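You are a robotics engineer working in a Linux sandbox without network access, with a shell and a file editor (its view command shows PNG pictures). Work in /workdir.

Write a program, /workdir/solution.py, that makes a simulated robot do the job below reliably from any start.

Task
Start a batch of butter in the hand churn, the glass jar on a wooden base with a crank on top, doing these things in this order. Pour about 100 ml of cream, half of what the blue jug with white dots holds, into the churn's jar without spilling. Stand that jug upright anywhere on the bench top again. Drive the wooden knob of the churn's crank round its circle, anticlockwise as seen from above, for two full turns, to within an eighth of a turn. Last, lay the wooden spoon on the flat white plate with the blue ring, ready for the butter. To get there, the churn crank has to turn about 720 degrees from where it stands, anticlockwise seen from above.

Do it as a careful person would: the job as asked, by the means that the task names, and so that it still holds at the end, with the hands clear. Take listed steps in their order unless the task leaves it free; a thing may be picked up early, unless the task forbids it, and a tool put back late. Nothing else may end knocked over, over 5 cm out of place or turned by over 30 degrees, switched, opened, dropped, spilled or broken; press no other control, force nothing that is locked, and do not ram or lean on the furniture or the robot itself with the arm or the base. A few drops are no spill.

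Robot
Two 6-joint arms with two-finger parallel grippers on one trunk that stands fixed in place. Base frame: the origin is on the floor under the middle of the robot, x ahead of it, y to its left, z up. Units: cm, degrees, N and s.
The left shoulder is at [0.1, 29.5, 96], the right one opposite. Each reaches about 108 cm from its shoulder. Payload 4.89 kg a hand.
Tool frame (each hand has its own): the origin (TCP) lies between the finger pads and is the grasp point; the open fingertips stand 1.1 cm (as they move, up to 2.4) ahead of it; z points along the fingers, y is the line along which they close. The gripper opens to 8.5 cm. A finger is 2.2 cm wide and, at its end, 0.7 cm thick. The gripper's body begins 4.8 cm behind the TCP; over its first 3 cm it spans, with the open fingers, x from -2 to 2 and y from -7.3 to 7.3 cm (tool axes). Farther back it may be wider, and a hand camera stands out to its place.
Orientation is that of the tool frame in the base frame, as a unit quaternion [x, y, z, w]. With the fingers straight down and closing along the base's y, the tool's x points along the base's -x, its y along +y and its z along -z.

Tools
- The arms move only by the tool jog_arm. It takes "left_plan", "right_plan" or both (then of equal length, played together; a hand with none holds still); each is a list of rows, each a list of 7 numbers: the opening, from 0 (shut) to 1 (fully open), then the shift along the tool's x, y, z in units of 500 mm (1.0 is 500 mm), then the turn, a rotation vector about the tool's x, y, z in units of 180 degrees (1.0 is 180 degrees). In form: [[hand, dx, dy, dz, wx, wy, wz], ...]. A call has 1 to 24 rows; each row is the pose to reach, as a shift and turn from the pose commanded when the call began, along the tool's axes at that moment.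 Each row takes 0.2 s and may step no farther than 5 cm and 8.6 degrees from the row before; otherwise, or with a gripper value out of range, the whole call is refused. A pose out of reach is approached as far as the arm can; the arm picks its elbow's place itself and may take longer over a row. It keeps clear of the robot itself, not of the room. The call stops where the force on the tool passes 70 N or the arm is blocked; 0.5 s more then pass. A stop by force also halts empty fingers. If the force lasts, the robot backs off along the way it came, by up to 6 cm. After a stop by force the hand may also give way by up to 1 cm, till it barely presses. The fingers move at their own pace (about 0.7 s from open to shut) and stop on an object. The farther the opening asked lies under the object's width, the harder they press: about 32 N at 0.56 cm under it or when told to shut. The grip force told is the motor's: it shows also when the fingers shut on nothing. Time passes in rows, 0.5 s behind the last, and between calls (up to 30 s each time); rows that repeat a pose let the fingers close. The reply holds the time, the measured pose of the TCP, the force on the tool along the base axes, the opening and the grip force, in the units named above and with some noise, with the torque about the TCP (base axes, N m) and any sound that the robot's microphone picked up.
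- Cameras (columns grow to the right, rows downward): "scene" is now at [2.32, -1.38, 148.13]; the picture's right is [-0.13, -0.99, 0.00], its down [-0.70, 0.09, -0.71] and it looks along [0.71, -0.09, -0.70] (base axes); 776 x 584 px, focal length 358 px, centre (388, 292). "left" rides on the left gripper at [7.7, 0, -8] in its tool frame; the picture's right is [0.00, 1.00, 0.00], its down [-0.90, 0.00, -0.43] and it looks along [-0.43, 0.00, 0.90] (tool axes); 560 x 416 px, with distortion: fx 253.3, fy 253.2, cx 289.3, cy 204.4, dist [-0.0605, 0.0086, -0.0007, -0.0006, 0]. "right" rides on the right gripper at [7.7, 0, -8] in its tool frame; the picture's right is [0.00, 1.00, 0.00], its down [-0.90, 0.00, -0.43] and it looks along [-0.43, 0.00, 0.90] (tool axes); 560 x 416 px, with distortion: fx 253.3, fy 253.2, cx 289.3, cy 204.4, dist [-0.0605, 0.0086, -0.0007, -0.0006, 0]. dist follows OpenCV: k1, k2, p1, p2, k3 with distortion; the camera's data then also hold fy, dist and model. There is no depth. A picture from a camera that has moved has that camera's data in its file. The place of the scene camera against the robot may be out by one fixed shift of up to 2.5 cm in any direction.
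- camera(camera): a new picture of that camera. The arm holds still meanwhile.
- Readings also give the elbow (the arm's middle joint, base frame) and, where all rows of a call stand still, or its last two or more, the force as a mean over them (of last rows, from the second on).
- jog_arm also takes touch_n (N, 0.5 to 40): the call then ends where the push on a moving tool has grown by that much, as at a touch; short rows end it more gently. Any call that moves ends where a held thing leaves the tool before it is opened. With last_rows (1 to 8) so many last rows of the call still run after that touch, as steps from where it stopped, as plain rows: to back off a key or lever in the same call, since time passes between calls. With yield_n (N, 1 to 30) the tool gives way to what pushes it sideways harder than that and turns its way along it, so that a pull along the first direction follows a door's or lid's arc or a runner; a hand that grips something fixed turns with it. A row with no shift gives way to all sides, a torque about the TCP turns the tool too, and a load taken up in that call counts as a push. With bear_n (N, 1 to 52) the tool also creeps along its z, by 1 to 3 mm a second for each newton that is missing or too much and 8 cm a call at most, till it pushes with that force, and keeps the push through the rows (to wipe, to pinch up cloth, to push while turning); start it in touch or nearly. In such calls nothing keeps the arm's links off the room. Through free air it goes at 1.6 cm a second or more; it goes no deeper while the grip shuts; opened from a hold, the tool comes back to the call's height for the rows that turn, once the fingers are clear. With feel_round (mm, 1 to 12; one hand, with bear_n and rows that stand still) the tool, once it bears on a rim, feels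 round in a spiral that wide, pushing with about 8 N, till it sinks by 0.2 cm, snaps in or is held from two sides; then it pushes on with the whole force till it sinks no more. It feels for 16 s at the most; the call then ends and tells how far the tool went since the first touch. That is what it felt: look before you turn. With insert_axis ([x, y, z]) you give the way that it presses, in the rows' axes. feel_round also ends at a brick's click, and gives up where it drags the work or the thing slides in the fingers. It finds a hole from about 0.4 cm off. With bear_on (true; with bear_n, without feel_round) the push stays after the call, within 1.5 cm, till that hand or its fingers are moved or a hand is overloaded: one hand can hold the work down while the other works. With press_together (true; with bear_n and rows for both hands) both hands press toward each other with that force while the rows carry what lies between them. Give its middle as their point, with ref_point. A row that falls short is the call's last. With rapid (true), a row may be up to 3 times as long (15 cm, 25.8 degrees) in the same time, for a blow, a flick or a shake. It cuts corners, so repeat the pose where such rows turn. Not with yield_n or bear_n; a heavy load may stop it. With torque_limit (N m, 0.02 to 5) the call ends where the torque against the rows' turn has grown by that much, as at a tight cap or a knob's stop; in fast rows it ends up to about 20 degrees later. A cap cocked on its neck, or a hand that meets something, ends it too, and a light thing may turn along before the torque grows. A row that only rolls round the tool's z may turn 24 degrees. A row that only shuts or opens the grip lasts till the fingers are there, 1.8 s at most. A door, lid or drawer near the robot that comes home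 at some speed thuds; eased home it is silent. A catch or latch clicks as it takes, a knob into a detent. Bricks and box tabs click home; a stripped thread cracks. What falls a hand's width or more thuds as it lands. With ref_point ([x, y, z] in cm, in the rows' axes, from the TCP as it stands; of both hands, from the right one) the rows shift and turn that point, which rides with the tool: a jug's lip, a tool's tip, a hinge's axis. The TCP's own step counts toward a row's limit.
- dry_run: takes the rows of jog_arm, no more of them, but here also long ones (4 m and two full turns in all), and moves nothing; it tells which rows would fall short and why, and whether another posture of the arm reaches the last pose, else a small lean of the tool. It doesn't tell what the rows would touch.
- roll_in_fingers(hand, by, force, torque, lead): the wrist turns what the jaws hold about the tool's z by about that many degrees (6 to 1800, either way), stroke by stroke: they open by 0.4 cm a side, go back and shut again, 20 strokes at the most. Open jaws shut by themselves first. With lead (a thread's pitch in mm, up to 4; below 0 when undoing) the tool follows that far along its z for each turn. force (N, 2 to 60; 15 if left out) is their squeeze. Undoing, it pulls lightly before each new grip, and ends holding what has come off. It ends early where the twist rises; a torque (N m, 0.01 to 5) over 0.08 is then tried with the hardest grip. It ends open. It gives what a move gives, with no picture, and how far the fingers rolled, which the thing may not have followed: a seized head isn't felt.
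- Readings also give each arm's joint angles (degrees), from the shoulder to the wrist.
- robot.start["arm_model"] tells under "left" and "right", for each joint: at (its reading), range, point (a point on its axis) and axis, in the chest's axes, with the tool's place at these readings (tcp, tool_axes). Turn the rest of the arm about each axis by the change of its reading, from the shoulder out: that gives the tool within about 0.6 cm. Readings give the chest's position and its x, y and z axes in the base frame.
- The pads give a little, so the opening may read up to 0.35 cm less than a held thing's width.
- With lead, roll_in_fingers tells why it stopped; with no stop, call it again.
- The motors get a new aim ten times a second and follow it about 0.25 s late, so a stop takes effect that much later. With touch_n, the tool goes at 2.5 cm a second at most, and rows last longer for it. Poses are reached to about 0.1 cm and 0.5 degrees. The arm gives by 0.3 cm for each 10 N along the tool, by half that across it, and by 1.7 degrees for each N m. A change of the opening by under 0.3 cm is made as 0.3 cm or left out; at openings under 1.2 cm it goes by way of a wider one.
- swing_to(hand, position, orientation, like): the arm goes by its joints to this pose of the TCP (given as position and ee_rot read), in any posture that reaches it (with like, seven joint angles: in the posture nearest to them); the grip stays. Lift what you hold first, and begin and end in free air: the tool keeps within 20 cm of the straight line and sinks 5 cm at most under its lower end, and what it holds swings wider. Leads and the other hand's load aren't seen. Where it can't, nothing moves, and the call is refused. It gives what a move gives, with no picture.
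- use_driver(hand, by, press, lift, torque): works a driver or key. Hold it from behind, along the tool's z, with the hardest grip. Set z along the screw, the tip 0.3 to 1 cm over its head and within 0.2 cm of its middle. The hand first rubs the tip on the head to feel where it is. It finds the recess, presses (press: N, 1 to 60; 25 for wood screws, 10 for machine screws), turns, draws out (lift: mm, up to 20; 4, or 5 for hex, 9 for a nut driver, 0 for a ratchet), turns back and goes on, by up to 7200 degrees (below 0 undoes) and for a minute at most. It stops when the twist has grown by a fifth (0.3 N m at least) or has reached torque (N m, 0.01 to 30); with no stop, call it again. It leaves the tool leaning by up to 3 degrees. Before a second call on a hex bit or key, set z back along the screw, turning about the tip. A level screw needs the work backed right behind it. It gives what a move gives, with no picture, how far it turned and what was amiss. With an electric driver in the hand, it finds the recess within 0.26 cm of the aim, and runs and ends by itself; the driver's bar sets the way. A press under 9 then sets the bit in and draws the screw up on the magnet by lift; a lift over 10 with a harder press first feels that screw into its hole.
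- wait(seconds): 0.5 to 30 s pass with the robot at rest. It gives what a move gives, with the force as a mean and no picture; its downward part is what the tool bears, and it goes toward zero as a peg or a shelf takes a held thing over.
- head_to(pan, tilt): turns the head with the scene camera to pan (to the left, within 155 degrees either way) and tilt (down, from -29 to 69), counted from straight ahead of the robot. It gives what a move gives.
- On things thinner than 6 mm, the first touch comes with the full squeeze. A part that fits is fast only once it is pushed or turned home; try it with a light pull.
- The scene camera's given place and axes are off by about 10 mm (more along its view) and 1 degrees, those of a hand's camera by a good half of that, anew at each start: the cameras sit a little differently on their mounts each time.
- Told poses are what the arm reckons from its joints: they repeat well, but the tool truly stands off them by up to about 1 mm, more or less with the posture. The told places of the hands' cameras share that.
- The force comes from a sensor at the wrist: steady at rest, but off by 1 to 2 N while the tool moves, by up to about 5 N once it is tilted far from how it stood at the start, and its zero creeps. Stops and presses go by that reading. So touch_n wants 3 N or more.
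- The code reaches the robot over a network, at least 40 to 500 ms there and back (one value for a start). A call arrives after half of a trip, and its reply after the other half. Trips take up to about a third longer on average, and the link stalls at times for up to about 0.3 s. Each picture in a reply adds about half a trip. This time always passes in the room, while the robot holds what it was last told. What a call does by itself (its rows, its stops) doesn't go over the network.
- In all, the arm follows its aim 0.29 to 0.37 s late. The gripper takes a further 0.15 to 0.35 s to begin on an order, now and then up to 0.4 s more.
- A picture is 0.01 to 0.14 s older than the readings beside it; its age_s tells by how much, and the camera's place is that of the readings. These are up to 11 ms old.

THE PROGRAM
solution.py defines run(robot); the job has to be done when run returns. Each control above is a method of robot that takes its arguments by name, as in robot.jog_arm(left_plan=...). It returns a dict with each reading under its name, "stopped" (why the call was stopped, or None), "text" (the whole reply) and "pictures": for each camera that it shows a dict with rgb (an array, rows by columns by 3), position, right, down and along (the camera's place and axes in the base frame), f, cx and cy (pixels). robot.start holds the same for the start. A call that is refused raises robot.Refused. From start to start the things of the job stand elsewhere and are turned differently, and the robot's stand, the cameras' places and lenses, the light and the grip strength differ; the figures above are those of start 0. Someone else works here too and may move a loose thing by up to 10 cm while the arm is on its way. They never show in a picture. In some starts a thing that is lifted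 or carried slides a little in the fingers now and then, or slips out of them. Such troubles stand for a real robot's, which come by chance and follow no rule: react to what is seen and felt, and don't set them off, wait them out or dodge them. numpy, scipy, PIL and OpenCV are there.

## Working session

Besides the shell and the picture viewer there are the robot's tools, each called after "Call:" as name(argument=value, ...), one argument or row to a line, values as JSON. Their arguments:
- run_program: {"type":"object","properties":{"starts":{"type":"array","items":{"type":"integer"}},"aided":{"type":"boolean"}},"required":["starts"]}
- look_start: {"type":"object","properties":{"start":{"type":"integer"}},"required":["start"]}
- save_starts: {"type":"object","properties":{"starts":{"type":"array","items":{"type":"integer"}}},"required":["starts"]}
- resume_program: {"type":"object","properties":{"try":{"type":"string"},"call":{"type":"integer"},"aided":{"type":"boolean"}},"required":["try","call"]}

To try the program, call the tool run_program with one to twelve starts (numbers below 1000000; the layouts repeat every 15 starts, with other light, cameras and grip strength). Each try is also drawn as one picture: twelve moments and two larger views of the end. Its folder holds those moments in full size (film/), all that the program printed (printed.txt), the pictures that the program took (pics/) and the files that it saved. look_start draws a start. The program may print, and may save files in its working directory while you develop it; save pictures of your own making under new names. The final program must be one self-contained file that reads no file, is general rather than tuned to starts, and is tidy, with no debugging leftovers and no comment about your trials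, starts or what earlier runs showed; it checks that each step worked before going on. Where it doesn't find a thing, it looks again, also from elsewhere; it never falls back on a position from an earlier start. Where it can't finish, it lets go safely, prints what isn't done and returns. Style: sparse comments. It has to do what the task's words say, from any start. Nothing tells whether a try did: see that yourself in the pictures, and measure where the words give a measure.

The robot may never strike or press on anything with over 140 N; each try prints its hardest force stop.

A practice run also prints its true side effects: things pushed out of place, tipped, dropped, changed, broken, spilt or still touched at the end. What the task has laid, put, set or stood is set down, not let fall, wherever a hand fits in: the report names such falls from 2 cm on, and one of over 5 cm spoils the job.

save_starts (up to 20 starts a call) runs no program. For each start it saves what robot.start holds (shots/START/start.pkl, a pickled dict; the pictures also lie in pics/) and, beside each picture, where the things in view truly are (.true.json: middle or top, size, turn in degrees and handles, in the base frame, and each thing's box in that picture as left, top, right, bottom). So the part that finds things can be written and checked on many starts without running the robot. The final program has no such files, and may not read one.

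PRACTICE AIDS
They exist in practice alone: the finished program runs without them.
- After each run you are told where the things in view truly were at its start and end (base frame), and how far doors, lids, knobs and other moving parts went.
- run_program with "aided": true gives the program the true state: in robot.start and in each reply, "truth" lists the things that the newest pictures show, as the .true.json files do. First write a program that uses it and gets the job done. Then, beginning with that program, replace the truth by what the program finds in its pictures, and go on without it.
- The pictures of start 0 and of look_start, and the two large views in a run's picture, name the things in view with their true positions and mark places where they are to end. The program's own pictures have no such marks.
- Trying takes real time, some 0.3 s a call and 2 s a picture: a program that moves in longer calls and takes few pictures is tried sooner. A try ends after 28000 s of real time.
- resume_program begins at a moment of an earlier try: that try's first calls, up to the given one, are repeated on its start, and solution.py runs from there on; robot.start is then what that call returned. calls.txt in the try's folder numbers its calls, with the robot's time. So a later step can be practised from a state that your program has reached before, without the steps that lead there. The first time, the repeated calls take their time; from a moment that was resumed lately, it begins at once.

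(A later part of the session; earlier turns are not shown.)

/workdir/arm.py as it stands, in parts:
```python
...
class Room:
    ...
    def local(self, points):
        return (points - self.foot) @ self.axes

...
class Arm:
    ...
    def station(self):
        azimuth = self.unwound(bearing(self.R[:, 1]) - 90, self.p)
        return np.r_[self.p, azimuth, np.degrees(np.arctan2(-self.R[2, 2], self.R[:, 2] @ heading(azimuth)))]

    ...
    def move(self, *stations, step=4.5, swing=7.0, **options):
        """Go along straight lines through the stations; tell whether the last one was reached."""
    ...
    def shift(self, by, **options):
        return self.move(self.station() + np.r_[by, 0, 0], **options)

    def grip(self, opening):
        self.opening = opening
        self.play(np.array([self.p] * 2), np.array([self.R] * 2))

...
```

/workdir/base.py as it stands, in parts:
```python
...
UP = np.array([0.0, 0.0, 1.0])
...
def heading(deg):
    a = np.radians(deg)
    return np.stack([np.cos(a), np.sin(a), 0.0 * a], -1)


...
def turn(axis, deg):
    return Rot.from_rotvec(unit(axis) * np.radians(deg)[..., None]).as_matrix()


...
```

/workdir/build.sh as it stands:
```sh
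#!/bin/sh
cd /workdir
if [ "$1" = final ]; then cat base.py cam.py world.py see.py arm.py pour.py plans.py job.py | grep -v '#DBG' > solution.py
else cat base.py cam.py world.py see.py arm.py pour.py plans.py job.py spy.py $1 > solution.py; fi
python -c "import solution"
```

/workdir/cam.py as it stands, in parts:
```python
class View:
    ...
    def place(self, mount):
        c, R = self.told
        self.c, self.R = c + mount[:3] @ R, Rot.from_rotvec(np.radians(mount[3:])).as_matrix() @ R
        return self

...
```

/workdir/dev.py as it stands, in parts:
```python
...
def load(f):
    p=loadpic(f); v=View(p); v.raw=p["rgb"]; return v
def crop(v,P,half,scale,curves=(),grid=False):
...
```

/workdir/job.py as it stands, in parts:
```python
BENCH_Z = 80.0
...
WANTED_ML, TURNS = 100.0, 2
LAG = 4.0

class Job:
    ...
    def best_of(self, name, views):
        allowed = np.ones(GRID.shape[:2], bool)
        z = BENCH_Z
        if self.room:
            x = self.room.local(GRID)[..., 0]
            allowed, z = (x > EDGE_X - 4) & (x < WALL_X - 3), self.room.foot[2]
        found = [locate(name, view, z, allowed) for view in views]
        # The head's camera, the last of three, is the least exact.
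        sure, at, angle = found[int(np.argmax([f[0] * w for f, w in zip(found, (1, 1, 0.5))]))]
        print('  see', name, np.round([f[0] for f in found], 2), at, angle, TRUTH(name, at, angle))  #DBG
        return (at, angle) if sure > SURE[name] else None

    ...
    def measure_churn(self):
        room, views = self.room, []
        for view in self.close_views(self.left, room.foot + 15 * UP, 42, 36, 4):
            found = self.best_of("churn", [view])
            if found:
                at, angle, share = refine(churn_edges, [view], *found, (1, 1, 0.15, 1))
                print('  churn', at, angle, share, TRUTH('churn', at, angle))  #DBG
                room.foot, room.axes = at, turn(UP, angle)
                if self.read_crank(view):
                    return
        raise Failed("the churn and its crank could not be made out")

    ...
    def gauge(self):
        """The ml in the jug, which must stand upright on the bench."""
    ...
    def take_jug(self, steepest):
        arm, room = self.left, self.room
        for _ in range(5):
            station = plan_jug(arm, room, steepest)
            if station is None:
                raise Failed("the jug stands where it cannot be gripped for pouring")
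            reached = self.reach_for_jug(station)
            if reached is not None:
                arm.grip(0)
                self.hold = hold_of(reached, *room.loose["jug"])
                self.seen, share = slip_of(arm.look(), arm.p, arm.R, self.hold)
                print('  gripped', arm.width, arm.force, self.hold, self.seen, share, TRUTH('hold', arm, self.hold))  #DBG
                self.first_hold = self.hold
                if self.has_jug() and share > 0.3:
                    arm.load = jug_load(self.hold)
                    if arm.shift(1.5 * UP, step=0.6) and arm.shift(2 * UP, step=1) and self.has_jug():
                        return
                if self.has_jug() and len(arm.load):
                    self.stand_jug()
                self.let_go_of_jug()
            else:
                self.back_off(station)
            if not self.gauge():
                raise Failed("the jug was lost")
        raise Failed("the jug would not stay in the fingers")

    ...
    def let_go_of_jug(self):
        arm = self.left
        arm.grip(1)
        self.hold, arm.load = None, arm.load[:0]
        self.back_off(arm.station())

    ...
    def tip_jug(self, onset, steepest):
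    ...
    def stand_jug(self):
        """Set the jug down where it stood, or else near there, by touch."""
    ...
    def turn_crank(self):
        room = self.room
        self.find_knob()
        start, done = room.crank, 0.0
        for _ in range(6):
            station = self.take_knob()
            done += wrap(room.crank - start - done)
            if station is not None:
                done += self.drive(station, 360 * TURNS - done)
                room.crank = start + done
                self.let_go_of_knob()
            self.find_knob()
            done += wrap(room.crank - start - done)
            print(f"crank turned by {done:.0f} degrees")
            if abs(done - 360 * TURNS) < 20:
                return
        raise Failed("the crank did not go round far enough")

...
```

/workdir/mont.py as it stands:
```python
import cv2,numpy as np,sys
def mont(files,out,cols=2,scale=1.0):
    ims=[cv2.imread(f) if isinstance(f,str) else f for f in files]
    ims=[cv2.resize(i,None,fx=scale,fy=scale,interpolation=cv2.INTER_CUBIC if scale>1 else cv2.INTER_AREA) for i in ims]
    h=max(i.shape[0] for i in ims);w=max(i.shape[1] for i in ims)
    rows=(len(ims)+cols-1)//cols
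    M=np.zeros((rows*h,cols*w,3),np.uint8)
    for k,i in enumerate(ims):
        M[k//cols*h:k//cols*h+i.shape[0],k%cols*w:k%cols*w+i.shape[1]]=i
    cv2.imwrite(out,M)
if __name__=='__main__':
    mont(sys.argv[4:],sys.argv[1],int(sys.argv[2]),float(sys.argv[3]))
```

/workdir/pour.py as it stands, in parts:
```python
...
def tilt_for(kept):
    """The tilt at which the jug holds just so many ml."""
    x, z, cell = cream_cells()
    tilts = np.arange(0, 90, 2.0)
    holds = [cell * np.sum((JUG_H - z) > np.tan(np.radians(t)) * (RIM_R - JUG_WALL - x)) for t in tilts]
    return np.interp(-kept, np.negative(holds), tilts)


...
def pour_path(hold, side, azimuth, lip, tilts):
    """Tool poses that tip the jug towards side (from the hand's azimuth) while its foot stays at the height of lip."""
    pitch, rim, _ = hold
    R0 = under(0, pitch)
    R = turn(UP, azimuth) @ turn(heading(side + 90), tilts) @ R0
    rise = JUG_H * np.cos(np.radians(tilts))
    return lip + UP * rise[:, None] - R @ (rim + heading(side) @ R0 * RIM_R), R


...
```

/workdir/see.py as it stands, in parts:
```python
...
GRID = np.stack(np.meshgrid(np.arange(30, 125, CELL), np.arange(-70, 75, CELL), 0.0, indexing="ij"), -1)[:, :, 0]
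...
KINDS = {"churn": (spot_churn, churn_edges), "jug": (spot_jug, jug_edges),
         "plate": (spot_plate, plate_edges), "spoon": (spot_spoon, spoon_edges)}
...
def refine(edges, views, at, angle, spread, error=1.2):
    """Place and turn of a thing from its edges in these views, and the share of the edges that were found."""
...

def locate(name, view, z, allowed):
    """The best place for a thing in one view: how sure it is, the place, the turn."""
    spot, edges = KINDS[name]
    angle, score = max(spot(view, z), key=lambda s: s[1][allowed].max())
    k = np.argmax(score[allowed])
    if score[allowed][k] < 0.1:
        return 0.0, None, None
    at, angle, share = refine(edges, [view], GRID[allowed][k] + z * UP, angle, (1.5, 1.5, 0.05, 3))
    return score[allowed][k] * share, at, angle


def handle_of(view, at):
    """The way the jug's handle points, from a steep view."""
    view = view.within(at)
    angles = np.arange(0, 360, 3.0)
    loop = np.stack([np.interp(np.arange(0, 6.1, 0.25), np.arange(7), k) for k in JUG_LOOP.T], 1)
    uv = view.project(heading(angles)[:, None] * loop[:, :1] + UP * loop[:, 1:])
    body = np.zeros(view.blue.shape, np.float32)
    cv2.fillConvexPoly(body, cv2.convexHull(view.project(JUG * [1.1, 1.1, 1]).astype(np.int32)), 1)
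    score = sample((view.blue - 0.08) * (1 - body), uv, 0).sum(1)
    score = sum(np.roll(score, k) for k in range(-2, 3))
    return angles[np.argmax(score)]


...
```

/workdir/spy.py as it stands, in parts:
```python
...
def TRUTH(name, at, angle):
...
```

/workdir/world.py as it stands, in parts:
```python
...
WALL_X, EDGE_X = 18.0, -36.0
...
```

```bash
cd /workdir; head -40 runs/010_start0/printed.txt | cut -c1-330; ls runs/010_start0/pics | grep png | tr '\n' ' '; P=runs/010_start0/pics; python mont.py v/a.png 3 1 $(ls $P/*_left.png | sed -n 2,13p)
```

```text
mount [-0.05  0.09 -0.34  0.12  0.1   0.05] 0.8804347826086957
mount [ 0.18  0.17  0.78 -0.02 -0.47 -0.45] 0.8913043478260869
  see churn [0.61 0.23 0.46] [92.44 10.22 79.98] 0.5268641384619019 ERR [-0.56  0.22] 90.5 z 81.8 tilt 0
  see jug [0.58 0.21 0.55] [80.4  28.07 79.99] -0.05870685458140268 ERR [-0.75  0.17] -155.1 z 80.0 tilt 0
  see spoon [0.91 0.8  0.92] [63.03  8.02 79.99] 168.71614920222913 ERR [-0.07  0.02] -0.3 z 80.0 tilt 0
  see plate [0.21 0.91 0.32] [ 74.73 -22.36  80.06] -2.0579863736210746e-11 ERR [-0.57 -0.26] 110.0 z 80.0 tilt 0
  see churn [0.41] [92.9  10.02 79.95] -1.2312768039851631 ERR [-0.1   0.02] 88.8 z 81.8 tilt 0
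  churn [93.02  9.98 79.82] -1.5149199676028455 0.5703125 ERR [ 0.02 -0.02] 88.5 z 81.8 tilt 0
  crank -89.74385097241864 0.925 TRUE now 0.0
time 7.2
  see jug [0.27] [80.97 27.98 79.89] 0.8583901138370998 ERR [-0.18  0.07] -154.1 z 80.0 tilt 0
  level score 0.47
  level 5.960495317400797 157.76800000000003 ERR [-0.18  0.07] -2.0 z 80.0 tilt 0
  see jug [0.28] [80.92 27.98 79.96] -1.029367575082004 ERR [-0.24  0.08] -156.0 z 80.0 tilt 0
  see jug [0.33] [80.66 28.06 80.09] -0.946090690117166 ERR [-0.5   0.16] -155.9 z 80.0 tilt 0
  gripped 7.0 [-0.41 -0.05  0.39] (68.0, array([-1.3 ,  0.  , -2.82]), 173.0) (73.93937793604245, array([-0.69,  0.05, -3.05]), 173.0) 0.5333333333333333 TRUE rim [-1.85 -0.02 -2.76] tilt 0 handle 175
  hold 7.0 (68.891113550079, array([-1.09, -0.07, -2.86]), 173.0) 0.5333333333333333 TRUE rim [-1.9  -0.01 -2.68] tilt 0 handle 175
  pour (-45, -60, array([90.02, 12.98, 98.12])) 46.59497746297489 72.38042959427207
  hold 7.0 (60.94440201519693, array([-2.15, -0.03, -2.78]), 173.0) 0.4888888888888889 TRUE rim [-1.87  0.06 -2.77] tilt 1 handle 175
  hold 7.0 (61.71512274978845, array([-2.08, -0.03, -2.74]), 173.0) 0.4888888888888889 TRUE rim [-1.84  0.02 -2.68] tilt 0 handle 175
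  hold 7.0 (68.96838464829106, array([-1.09, -0.07, -2.89]), 173.0) 0.4888888888888889 TRUE rim [-1.86  0.03 -2.73] tilt 0 handle 175
  SHORT left 49.5 stopped in row 9 (left hand): the force on the tool changed by as much as was asked; the commanded pose now lies on the row's line, as far along as the tool got [80.53 28.13 85.75] [80.52 28.12 84.22] 0.33675990018110913 [-0.3 -0.2  1. ]
  stood stopped in row 9 (left hand): the force on the tool changed by as much as was asked; the commanded pose now lies on the row's line, as far along as the tool got [0.01 0.01 0.03] [-0.3 -0.2  1. ]
  see jug [0.28] [81.01 27.93 79.87] 2.4379223645910377 ERR [-0.14  0.03] -152.6 z 80.0 tilt 0
  level score 0.22
  level 8.48078286968216 229.08800000000005 ERR [-0.14  0.03] -2.0 z 80.0 tilt 0
-71 ml of 158 ml poured
  lag 62.43376292760541
  see jug [0.25] [81.03 27.87 79.89] 0.6397047521651724 ERR [-0.13 -0.03] -154.4 z 80.0 tilt 0
  see jug [0.11] [85.21 24.57 79.84] 0.42685566628473426 ERR [ 4.05 -3.33] -154.6 z 80.0 tilt 0
  see jug [0.27] [81.   27.96 79.88] 1.0379456748952522 ERR [-0.16  0.06] -154.0 z 80.0 tilt 0
  level score 0.4
  level 3.551011898417463 86.77600000000002 ERR [-0.16  0.06] -2.0 z 80.0 tilt 0
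  see jug [0.26] [81.06 27.88 79.88] -0.6040845426424161 ERR [-0.09 -0.02] -155.6 z 80.0 tilt 0
  see jug [0.13] [86.57 26.44 79.88] -1.5545084750689426 ERR [ 5.41 -1.46] -156.6 z 80.0 tilt 0
  see jug [0.28] [81.   27.96 79.87] -0.039968348338586424 ERR [-0.15  0.05] -155.0 z 80.0 tilt 0
  level score 0.41
  level 3.537514831964099 86.77600000000002 ERR [-0.15  0.05] -2.0 z 80.0 tilt 0
  see jug [0.24] [81.05 27.9  79.87] -3.1762785790938692 ERR [-0.11 -0.  ] -158.2 z 80.0 tilt 0
  see jug [0.09] [85.23 24.68 79.84] -1.3319814710074516 ERR [ 4.08 -3.22] -156.3 z 80.0 tilt 0
000_left.png 000_right.png 000_scene.png 004_left.png 006_left.png 008_left.png 011_left.png 015_left.png 018_left.png 021_left.png 025_left.png 027_left.png 030_left.png 037_left.png 040_left.png 042_left.png 046_left.png 048_left.png 051_left.png 054_left.png 057_left.png 059_left.png 063_left.png 065_left.png 068_left.png 071_left.png 074_left.png 076_left.png 080_left.png 
```

View /workdir/v/a.png

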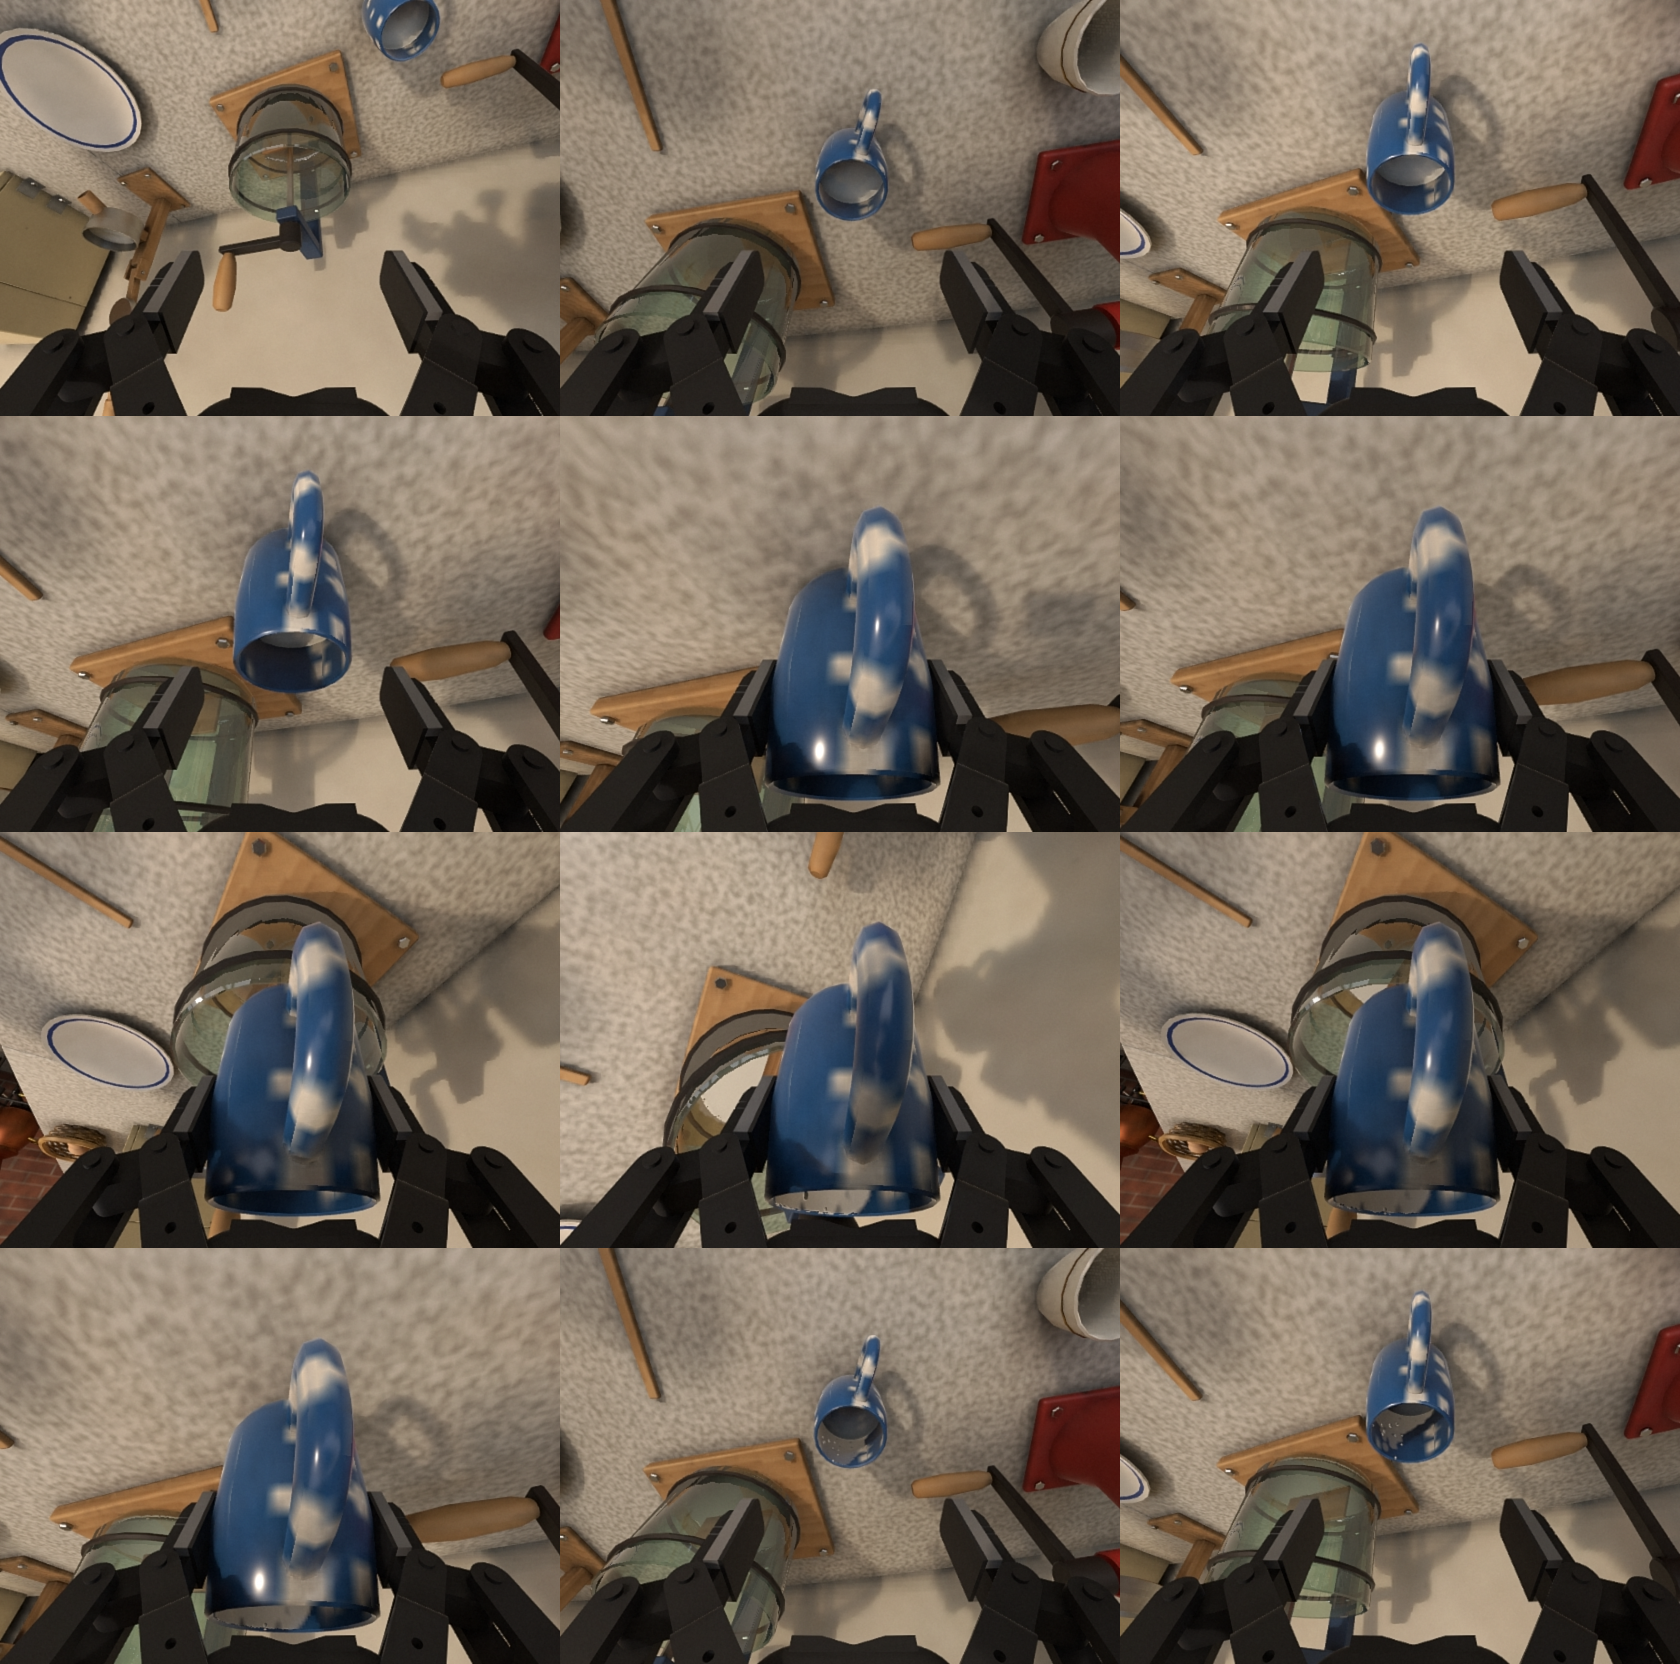

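```bash
cd /workdir && grep -n camera runs/010_start0/calls.txt | sed -n 9,22p | tr '\n' ';'; cat > t.py <<'E'
from dev import *
M=pickle.load(open('mounts.pkl','rb'))
at=np.array([81.1,27.95,80])
mont([crop(load(f'runs/010_start0/pics/{n}_left').place(M[0,'left'][0]),at+UP*8,45,6) for n in ('006','037','046','054','063','080')],'v/a.png',3)
E
python t.py
```

```text
22:22 41.0 s camera;24:24 45.1 s camera;30:30 55.5 s camera;32:32 57.9 s camera;34:34 61.3 s camera;37:37 64.9 s camera;39:39 67.3 s camera;41:41 70.8 s camera;44:44 74.4 s camera;46:46 76.8 s camera;48:48 80.3 s camera;51:51 84.0 s camera;53:53 86.3 s camera;55:55 89.8 s camera;
```

View /workdir/v/a.png

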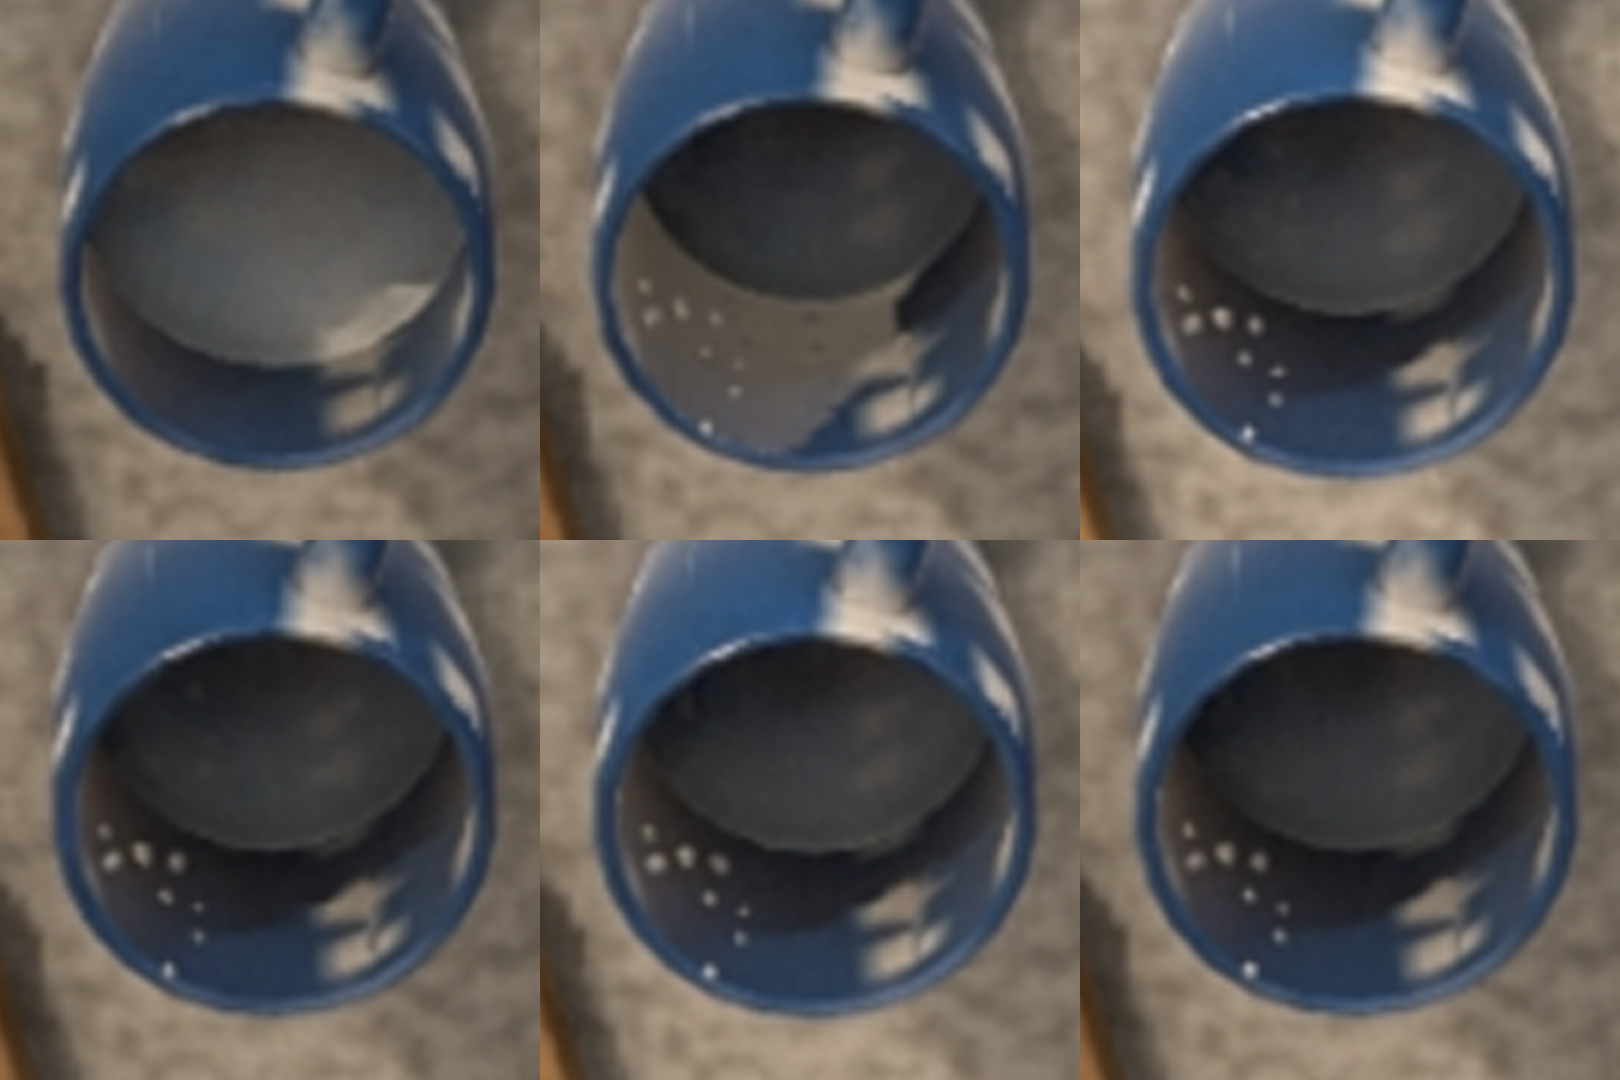

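```bash
cd /workdir && python - <<'E'
s=open('see.py').read()
i=s.index('def locate('); j=s.index('def handle_of')
s=s[:i]+'''def locate(name, view, z, allowed, last=None):
    """The best place for a thing in one view: how sure it is, the place, the turn. last is where it was seen before."""
    spot, edges = KINDS[name]
    angle, score = max(spot(view, z), key=lambda s: s[1][allowed].max())
    starts = [(score[allowed].max(), GRID[allowed][np.argmax(score[allowed])], angle)]
    if last is not None and name != "spoon":
        starts.append((score[np.linalg.norm((GRID - last)[..., :2], axis=-1) < 1.5].max(initial=0), last * [1, 1, 0], 0))
    best = (0.0, None, None)
    for score, at, angle in starts:
        if score > 0.1:
            at, angle, share = refine(edges, [view], at + z * UP, angle, (1.5, 1.5, 0.03, 3))
            best = max(best, (score * share, at, angle), key=lambda b: b[0])
    return best


'''+s[j:]
open('see.py','w').write(s)
s=open('job.py').read()
s=s.replace('''        z = BENCH_Z
        if self.room:
            x = self.room.local(GRID)[..., 0]
            allowed, z = (x > EDGE_X - 4) & (x < WALL_X - 3), self.room.foot[2]
        found = [locate(name, view, z, allowed) for view in views]
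''','''        last = None
        if self.room:
            x = self.room.local(GRID)[..., 0]
            allowed, last = (x > EDGE_X - 4) & (x < WALL_X - 3), self.room.loose.get(name, [None])[0]
        found = [locate(name, view, BENCH_Z, allowed, last) for view in views]
''')
s=s.replace('''                at, angle, share = refine(churn_edges, [view], *found, (1, 1, 0.15, 1))
                print('  churn', at, angle, share, TRUTH('churn', at, angle))  #DBG
                room.foot, room.axes = at, turn(UP, angle)
''','''                room.foot, room.axes = np.r_[found[0][:2], BENCH_Z], turn(UP, found[1])
''').replace('room, views = self.room, []','room = self.room')
s=s.replace('self.room.foot[2]','BENCH_Z').replace('LAG = 4.0','LAG = 7.5')
s=s.replace('''            self.stand_jug()
            self.let_go_of_jug()
            before''','''            self.stand_jug()
            self.let_go_of_jug()
            # The film on the jug's wall has to drain before the level shows.
            self.robot.wait(seconds=12)
            before''')
open('job.py','w').write(s)
E
cat > ex4.py <<'E'


def PICK(job, steps):
    arm = job.left
    def weigh():
        arm.shift(0.35 * UP)
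        a = job.robot.wait(seconds=2)['left_mean force']; arm.grip(1); b = job.robot.wait(seconds=2)['left_mean force']
        print('WEIGHT', b[2] - a[2], a, b)
    let_go = job.let_go_of_jug
    def let_go2():
        weigh(); let_go()
    job.let_go_of_jug = let_go2
    def first():
        job.gauge(); job.take_jug(75); job.stand_jug(); job.let_go_of_jug()
    return steps[:1] + [('weigh', first)] + steps[1:]
E
./build.sh ex4.py
```

```text
(no output)
```

Call:
run_program(
  starts=[1],
  aided=true,
)

```text
start 1: the program ran to its end; ended at 234 s after 96 calls; force stops 0; side effects: none; picture: runs/011_start1/film.png
truly, at the start (base frame, cm): coffee bean jug middle [68.3, 32.5, 84.5], turned 71.0 degrees; churn jar middle [83.0, 10.0, 89.3], turned -90.0 degrees; dairy bench top [74.0, -32.0, 80.0], turned -90.0 degrees; churn crank middle [83.0, 6.9, 98.8], turned to 0.0 degrees (shut 0.0, open 360.0); butter spoon middle [58.2, 9.5, 80.4], turned 136.0 degrees; plate middle [71.6, -16.5, 81.2], turned -174.0 degrees
truly, at the end (base frame, cm): coffee bean jug middle [68.2, 32.2, 84.5], turned 70.0 degrees; churn jar middle [83.0, 10.0, 89.3], turned -90.0 degrees; dairy bench top [74.0, -32.0, 80.0], turned -90.0 degrees; churn crank middle [82.6, 6.9, 98.8], turned to 711.8 degrees (shut 0.0, open 360.0); butter spoon middle [71.3, -16.2, 82.8], turned -179.0 degrees; plate middle [71.6, -16.5, 81.2], turned -174.0 degrees; separator cock middle [70.3, 59.6, 112.2], turned to 0.0 degrees (shut 0.0, open 90.0); incubator knob middle [71.7, -62.0, 107.5], turned to 0.0 degrees (shut 0.0, open 200.0)
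truly, parts that move: churn crank turns from 0 (shut) to 360 (open) degrees: 0 at the start, 0 to 711.8 on the way, 711.8 at the end; incubator knob turns from 0 (shut) to 200 (open) degrees: 0 at the start, 0 to 0 on the way, 0 at the end; separator crank turns from 0 (shut) to 360 (open) degrees: 0 at the start, 0 to 0 on the way, 0 at the end; separator cock turns from 0 (shut) to 90 (open) degrees: 0 at the start, 0 to 0 on the way, 0 at the end; first dairy drawer slides from 0 (shut) to 374 (open) mm: -0 at the start, -0 to -0 on the way, -0 at the end; second dairy drawer slides from 0 (shut) to 374 (open) mm: -0 at the start, -0 to -0 on the way, -0 at the end; cheese press lever turns from 0 (shut) to 108 (open) degrees: -0 at the start, -0 to -0 on the way, -0 at the end
  0.15  0.09] [0.   0.08 0.01] TRUE now 268.5
  leg 359 2.6 [-4.6 -7.1  0.1] [-0.25 -0.35  0.02] [-0.02  0.    0.01] TRUE now 350.9
  leg 449 2.65 [ 8.8 -5.9  0.6] [ 0.26 -0.19 -0.02] [-0.   -0.11  0.  ] TRUE now 449.1
  leg 538 2.65 [7.9 6.7 0.8] [ 0.23  0.27 -0.02] [ 0.13 -0.    0.01] TRUE now 530.4
  leg 629 2.69 [-1.9  4.8  2.1] [-0.07  0.18  0.15] [0.   0.1  0.01] TRUE now 628.4
  leg 720 2.6 [-3.4 -7.8  0.5] [-0.18 -0.41  0.08] [-0.03  0.    0.03] TRUE now 711.7
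  crank -98.13111088041819 0.925 TRUE now 711.8
crank turned by 712 degrees
time 190.0
  see spoon [0.94] [58.32  9.32 79.99] 135.97515921081515 ERR [ 0.12 -0.18] -0.0 z 80.0 tilt 0
  see plate [0.42] [ 71.43 -16.24  80.02] 3.6540927308606336e-11 ERR [-0.17  0.26] 174.0 z 80.0 tilt 0
  see jug [0.48] [67.29 29.91 80.  ] 1.3970554471502572 ERR [-0.02  0.15] -68.6 z 80.0 tilt 0
spoon 28.7 cm from the middle of the plate
  spoon plan left (1, array([ 57.37,  10.24,  82.4 , -44.02,  80.  ]))
  see spoon [0.88] [58.34  9.28 79.99] 136.12467074953904 ERR [ 0.14 -0.22] 0.1 z 80.0 tilt 0
  see spoon [0.83] [58.34  9.27 80.01] 136.18283830089229 ERR [ 0.14 -0.23] 0.2 z 80.0 tilt 0
  SHORT left 206.0 stopped in row 9 (left hand): the force on the tool changed by as much as was asked; the commanded pose now lies on the row's line, as far along as the tool got [57.42 10.15 82.42] [57.39 10.18 81.4 ] 0.11963793615169294 [ 0.1 -0.2  0.5]
  touch stopped in row 9 (left hand): the force on the tool changed by as much as was asked; the commanded pose now lies on the row's line, as far along as the tool got [ 0.03 -0.03  0.02] [ 0.1 -0.2  0.5]
  pinched 1.2 [ 0.46 -0.28  0.2 ]
  see plate [0.33] [ 71.4  -16.59  79.93] 5.339081759134895e-11 ERR [-0.2  -0.09] 174.0 z 80.0 tilt 0
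  SHORT left 219.8 stopped in row 13 (left hand): the force on the tool changed by as much as was asked; the commanded pose now lies on the row's line, as far along as the tool got [ 70.15 -16.26  85.07] [ 70.16 -16.28  82.75] 0.36612453423527397 [ 0.5 -0.5  2.2]
  laid stopped in row 13 (left hand): the force on the tool changed by as much as was asked; the commanded pose now lies on the row's line, as far along as the tool got [-0.01  0.02 -0.08] [ 0.5 -0.5  2.2]
  see spoon [0.7] [ 71.54 -17.15  80.01] 181.10191117233205 ERR [ 0.24 -0.95] 0.1 z 82.4 tilt 0
  see plate [0.53] [ 71.41 -16.47  80.04] 3.579498427136033e-11 ERR [-0.19  0.03] 174.0 z 80.0 tilt 0
  see jug [0.] None None 
spoon 0.7 cm from the middle of the plate
time 226.7
```

```bash
cd /workdir; cat > pr.sh <<'E'
#!/bin/sh
sed 's/stopped in row \([0-9]*\) ([a-z]* hand): the force on the tool changed by as much as was asked; the commanded pose now lies on the row.s line, as far along as the tool got/TOUCH/' /workdir/runs/$1*/printed.txt | grep -v 'SHORT.*TOUCH' | cut -c1-220
E
chmod +x pr.sh; ./pr.sh 011 | head -64
```

```text
mount [ 0.25 -0.6   0.39  0.11  0.09 -0.09] 0.9347826086956522
mount [ 0.41 -0.34 -1.11  0.03 -0.24 -0.22] 0.9239130434782609
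  see churn [0.64 0.22 0.67] [82.98  9.9  79.99] -1.2622374230903224 ERR [-0.02 -0.1 ] 88.7 z 81.8 tilt 0
  see jug [0.51 0.37 0.57] [67.4  30.22 80.  ] -0.2904667827281072 ERR [-0.05  0.18] -71.3 z 80.0 tilt 0
  see spoon [0.92 0.79 0.78] [58.4   9.32 79.99] 135.91172549216182 ERR [ 0.2  -0.18] -0.1 z 80.0 tilt 0
  see plate [0.63 0.91 0.67] [ 71.01 -16.4   80.03] 2.4540369591655557e-11 ERR [-0.59  0.1 ] 174.0 z 80.0 tilt 0
  see churn [0.41] [82.99  9.87 79.98] -1.1724589470233806 ERR [-0.01 -0.13] 88.8 z 81.8 tilt 0
  crank -89.72744920735387 0.925 TRUE now 0.0
time 7.9
  see jug [0.3] [67.5  30.1  79.97] -1.7211323278587733 ERR [0.04 0.06] -72.7 z 80.0 tilt 0
  level score 0.82
  level 5.893586288850367 156.30400000000003 ERR [0.04 0.06] -2.0 z 80.0 tilt 0
  see jug [0.44] [67.23 30.02 80.03] -0.768202840279792 ERR [-0.22 -0.02] -71.8 z 80.0 tilt 0
  see jug [0.37] [67.2  30.03 80.  ] -1.3673269342741845 ERR [-0.25 -0.01] -72.4 z 80.0 tilt 0
  gripped 7.15 [ 1.5  -1.29  2.27] (40.0, array([-2.57,  0.  , -1.76]), 49.0) (32.73144078484915, array([-2.78,  0.01, -1.34]), 49.0) 0.4444444444444444 TRUE rim [-2.73 -0.06 -1.54] tilt 0 handle 51
  hold 7.15 (38.02781616027429, array([-2.61, -0.  , -1.58]), 49.0) 0.4444444444444444 TRUE rim [-2.64 -0.08 -1.55] tilt 0 handle 51
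  hold 7.15 (41.7958049846082, array([-2.5 ,  0.01, -2.05]), 49.0) 0.4888888888888889 TRUE rim [-2.75 -0.09 -1.53] tilt 0 handle 51
  stood TOUCH [0.03 0.03 0.06] [ 1.7 -0.9  0.7]
WEIGHT 2.37 [1.25, -1.06, -0.61] [1.21, -1.09, 1.76]
time 53.1
  see jug [0.3] [67.43 29.99 79.98] -1.2877137214764631 ERR [0.08 0.15] -72.3 z 80.0 tilt 0
  level score 0.83
  level 5.8940584425288 156.30400000000003 ERR [0.08 0.15] -2.0 z 80.0 tilt 0
  see jug [0.46] [67.16 29.91 80.02] -3.2305754450747393 ERR [-0.19  0.07] -74.2 z 80.0 tilt 0
  see jug [0.39] [67.12 29.91 80.01] -3.6435812067705537 ERR [-0.23  0.07] -74.6 z 80.0 tilt 0
  gripped 7.15 [ 1.27 -0.79  2.51] (40.0, array([-2.57,  0.  , -1.76]), 49.0) (31.410460143754943, array([-2.85, -0.02, -1.14]), 49.0) 0.5222222222222223 TRUE rim [-2.69 -0.12 -1.61] tilt 0 handle 51
  hold 7.15 (40.52015555085879, array([-2.53,  0.01, -1.86]), 49.0) 0.5111111111111111 TRUE rim [-2.72 -0.07 -1.52] tilt 0 handle 51
  pour (-60, -50, array([80.99, 12.87, 98.3 ])) 47.06632324533162 76.14248210023867
  hold 7.15 (39.03640627473236, array([-2.52, -0.1 , -1.8 ]), 49.0) 0.5 TRUE rim [-2.64 -0.13 -1.58] tilt 0 handle 51
  hold 7.15 (39.39608050389842, array([-2.49, -0.02, -1.91]), 49.0) 0.4777777777777778 TRUE rim [-2.62 -0.12 -1.65] tilt 0 handle 51
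  hold 7.15 (42.2259598208435, array([-2.46,  0.02, -2.07]), 49.0) 0.4777777777777778 TRUE rim [-2.69 -0.15 -1.49] tilt 0 handle 51
  stood TOUCH [-0.01 -0.    0.02] [ 1.6 -1.2  1.3]
WEIGHT 1.78 [1.17, -0.94, 0.06] [0.93, -0.98, 1.84]
  see jug [0.33] [67.45 29.86 79.97] -0.9723807789617409 ERR [0.14 0.1 ] -71.0 z 80.0 tilt 0
  level score 0.76
  level 3.0095070649694344 70.67200000000001 ERR [0.14 0.1 ] 2.0 z 80.0 tilt 0
86 ml of 156 ml poured
  lag 8.324300282056853
time 138.7
  crank -89.80629264938368 0.85 TRUE now 0.0
  crank -90.3009803599925 0.825 TRUE now 0.0
  knob 2.65 [1.27 0.23 0.41] [-0.02  0.02 -0.07]
  leg 88 2.65 [ 1.7 -7.   0.5] [ 0.05 -0.31 -0.04] [0. 0. 0.] TRUE now 87.8
  leg 179 2.65 [7.4 5.1 0.4] [ 0.21  0.26 -0.04] [ 0.03 -0.    0.01] TRUE now 170.5
  leg 269 2.69 [-1.4  4.1  0.4] [-0.06  0.15  0.09] [0.   0.08 0.01] TRUE now 268.5
  leg 359 2.6 [-4.6 -7.1  0.1] [-0.25 -0.35  0.02] [-0.02  0.    0.01] TRUE now 350.9
  leg 449 2.65 [ 8.8 -5.9  0.6] [ 0.26 -0.19 -0.02] [-0.   -0.11  0.  ] TRUE now 449.1
  leg 538 2.65 [7.9 6.7 0.8] [ 0.23  0.27 -0.02] [ 0.13 -0.    0.01] TRUE now 530.4
  leg 629 2.69 [-1.9  4.8  2.1] [-0.07  0.18  0.15] [0.   0.1  0.01] TRUE now 628.4
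  leg 720 2.6 [-3.4 -7.8  0.5] [-0.18 -0.41  0.08] [-0.03  0.    0.03] TRUE now 711.7
  crank -98.13111088041819 0.925 TRUE now 711.8
crank turned by 712 degrees
time 190.0
  see spoon [0.94] [58.32  9.32 79.99] 135.97515921081515 ERR [ 0.12 -0.18] -0.0 z 80.0 tilt 0
  see plate [0.42] [ 71.43 -16.24  80.02] 3.6540927308606336e-11 ERR [-0.17  0.26] 174.0 z 80.0 tilt 0
  see jug [0.48] [67.29 29.91 80.  ] 1.3970554471502572 ERR [-0.02  0.15] -68.6 z 80.0 tilt 0
spoon 28.7 cm from the middle of the plate
  spoon plan left (1, array([ 57.37,  10.24,  82.4 , -44.02,  80.  ]))
  see spoon [0.88] [58.34  9.28 79.99] 136.12467074953904 ERR [ 0.14 -0.22] 0.1 z 80.0 tilt 0
  see spoon [0.83] [58.34  9.27 80.01] 136.18283830089229 ERR [ 0.14 -0.23] 0.2 z 80.0 tilt 0
  touch TOUCH [ 0.03 -0.03  0.02] [ 0.1 -0.2  0.5]
  pinched 1.2 [ 0.46 -0.28  0.2 ]
  see plate [0.33] [ 71.4  -16.59  79.93] 5.339081759134895e-11 ERR [-0.2  -0.09] 174.0 z 80.0 tilt 0
  laid TOUCH [-0.01  0.02 -0.08] [ 0.5 -0.5  2.2]
```

View /workdir/runs/011_start1/film.png

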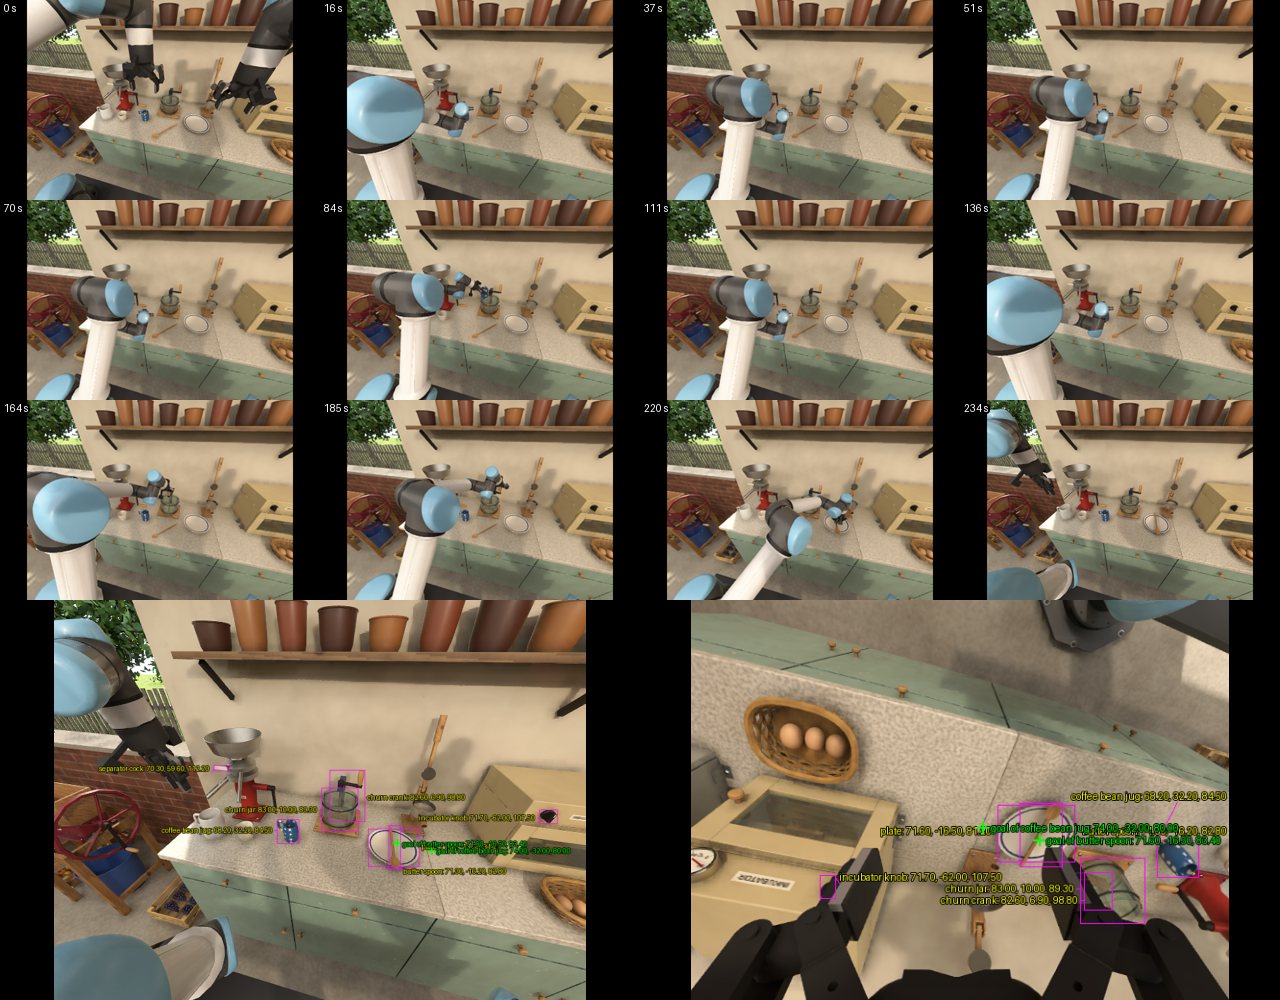

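```bash
cd /workdir && sed -i 's/rise = JUG_H \* np.cos(np.radians(tilts))/rise = JUG_H * np.cos(np.radians(np.minimum(tilts, 80)))/' pour.py && cat > ex4.py <<'E'


import pickle
def PICK(job, steps):
    arm = job.left
    def weigh(n=3):
        for k in range(n):
            arm.shift(0.35 * UP)
            a = job.robot.wait(seconds=6)['left_mean force']; arm.grip(1); b = job.robot.wait(seconds=6)['left_mean force']
            print('WEIGHT', round(b[2] - a[2], 2), a, b)
            if k < n - 1:
                arm.shift(-0.33 * UP); arm.grip(0)
    def pics():
        st = arm.station(); log = []
        for d in ([0,0,0,0,0],[0,0,0.5,0,0],[0,0,1.2,0,0],[0,0,0.3,0,8],[0,0,0.8,0,-7],[*(-0.8*heading(st[3])[:2]),0.5,0,0]):
            arm.move(st + d); log.append((job.robot.camera(camera='left')['pictures']['left'], arm.p, arm.R))
        pickle.dump((log, job.room.loose['jug'], arm.mount), open('slip.pkl', 'wb'))
    def first():
        full = job.gauge(); job.take_jug(75); job.stand_jug(); weigh(); pics(); job.let_go_of_jug()
        for a, b in ((tilt_for(full), 74), (62, 96)):
            job.take_jug(b); job.tip_jug(a, b); job.stand_jug(); weigh(); job.let_go_of_jug(); job.gauge()
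    return steps[:1] + [('weigh', first)]
E
./build.sh ex4.py
```

```text
(no output)
```

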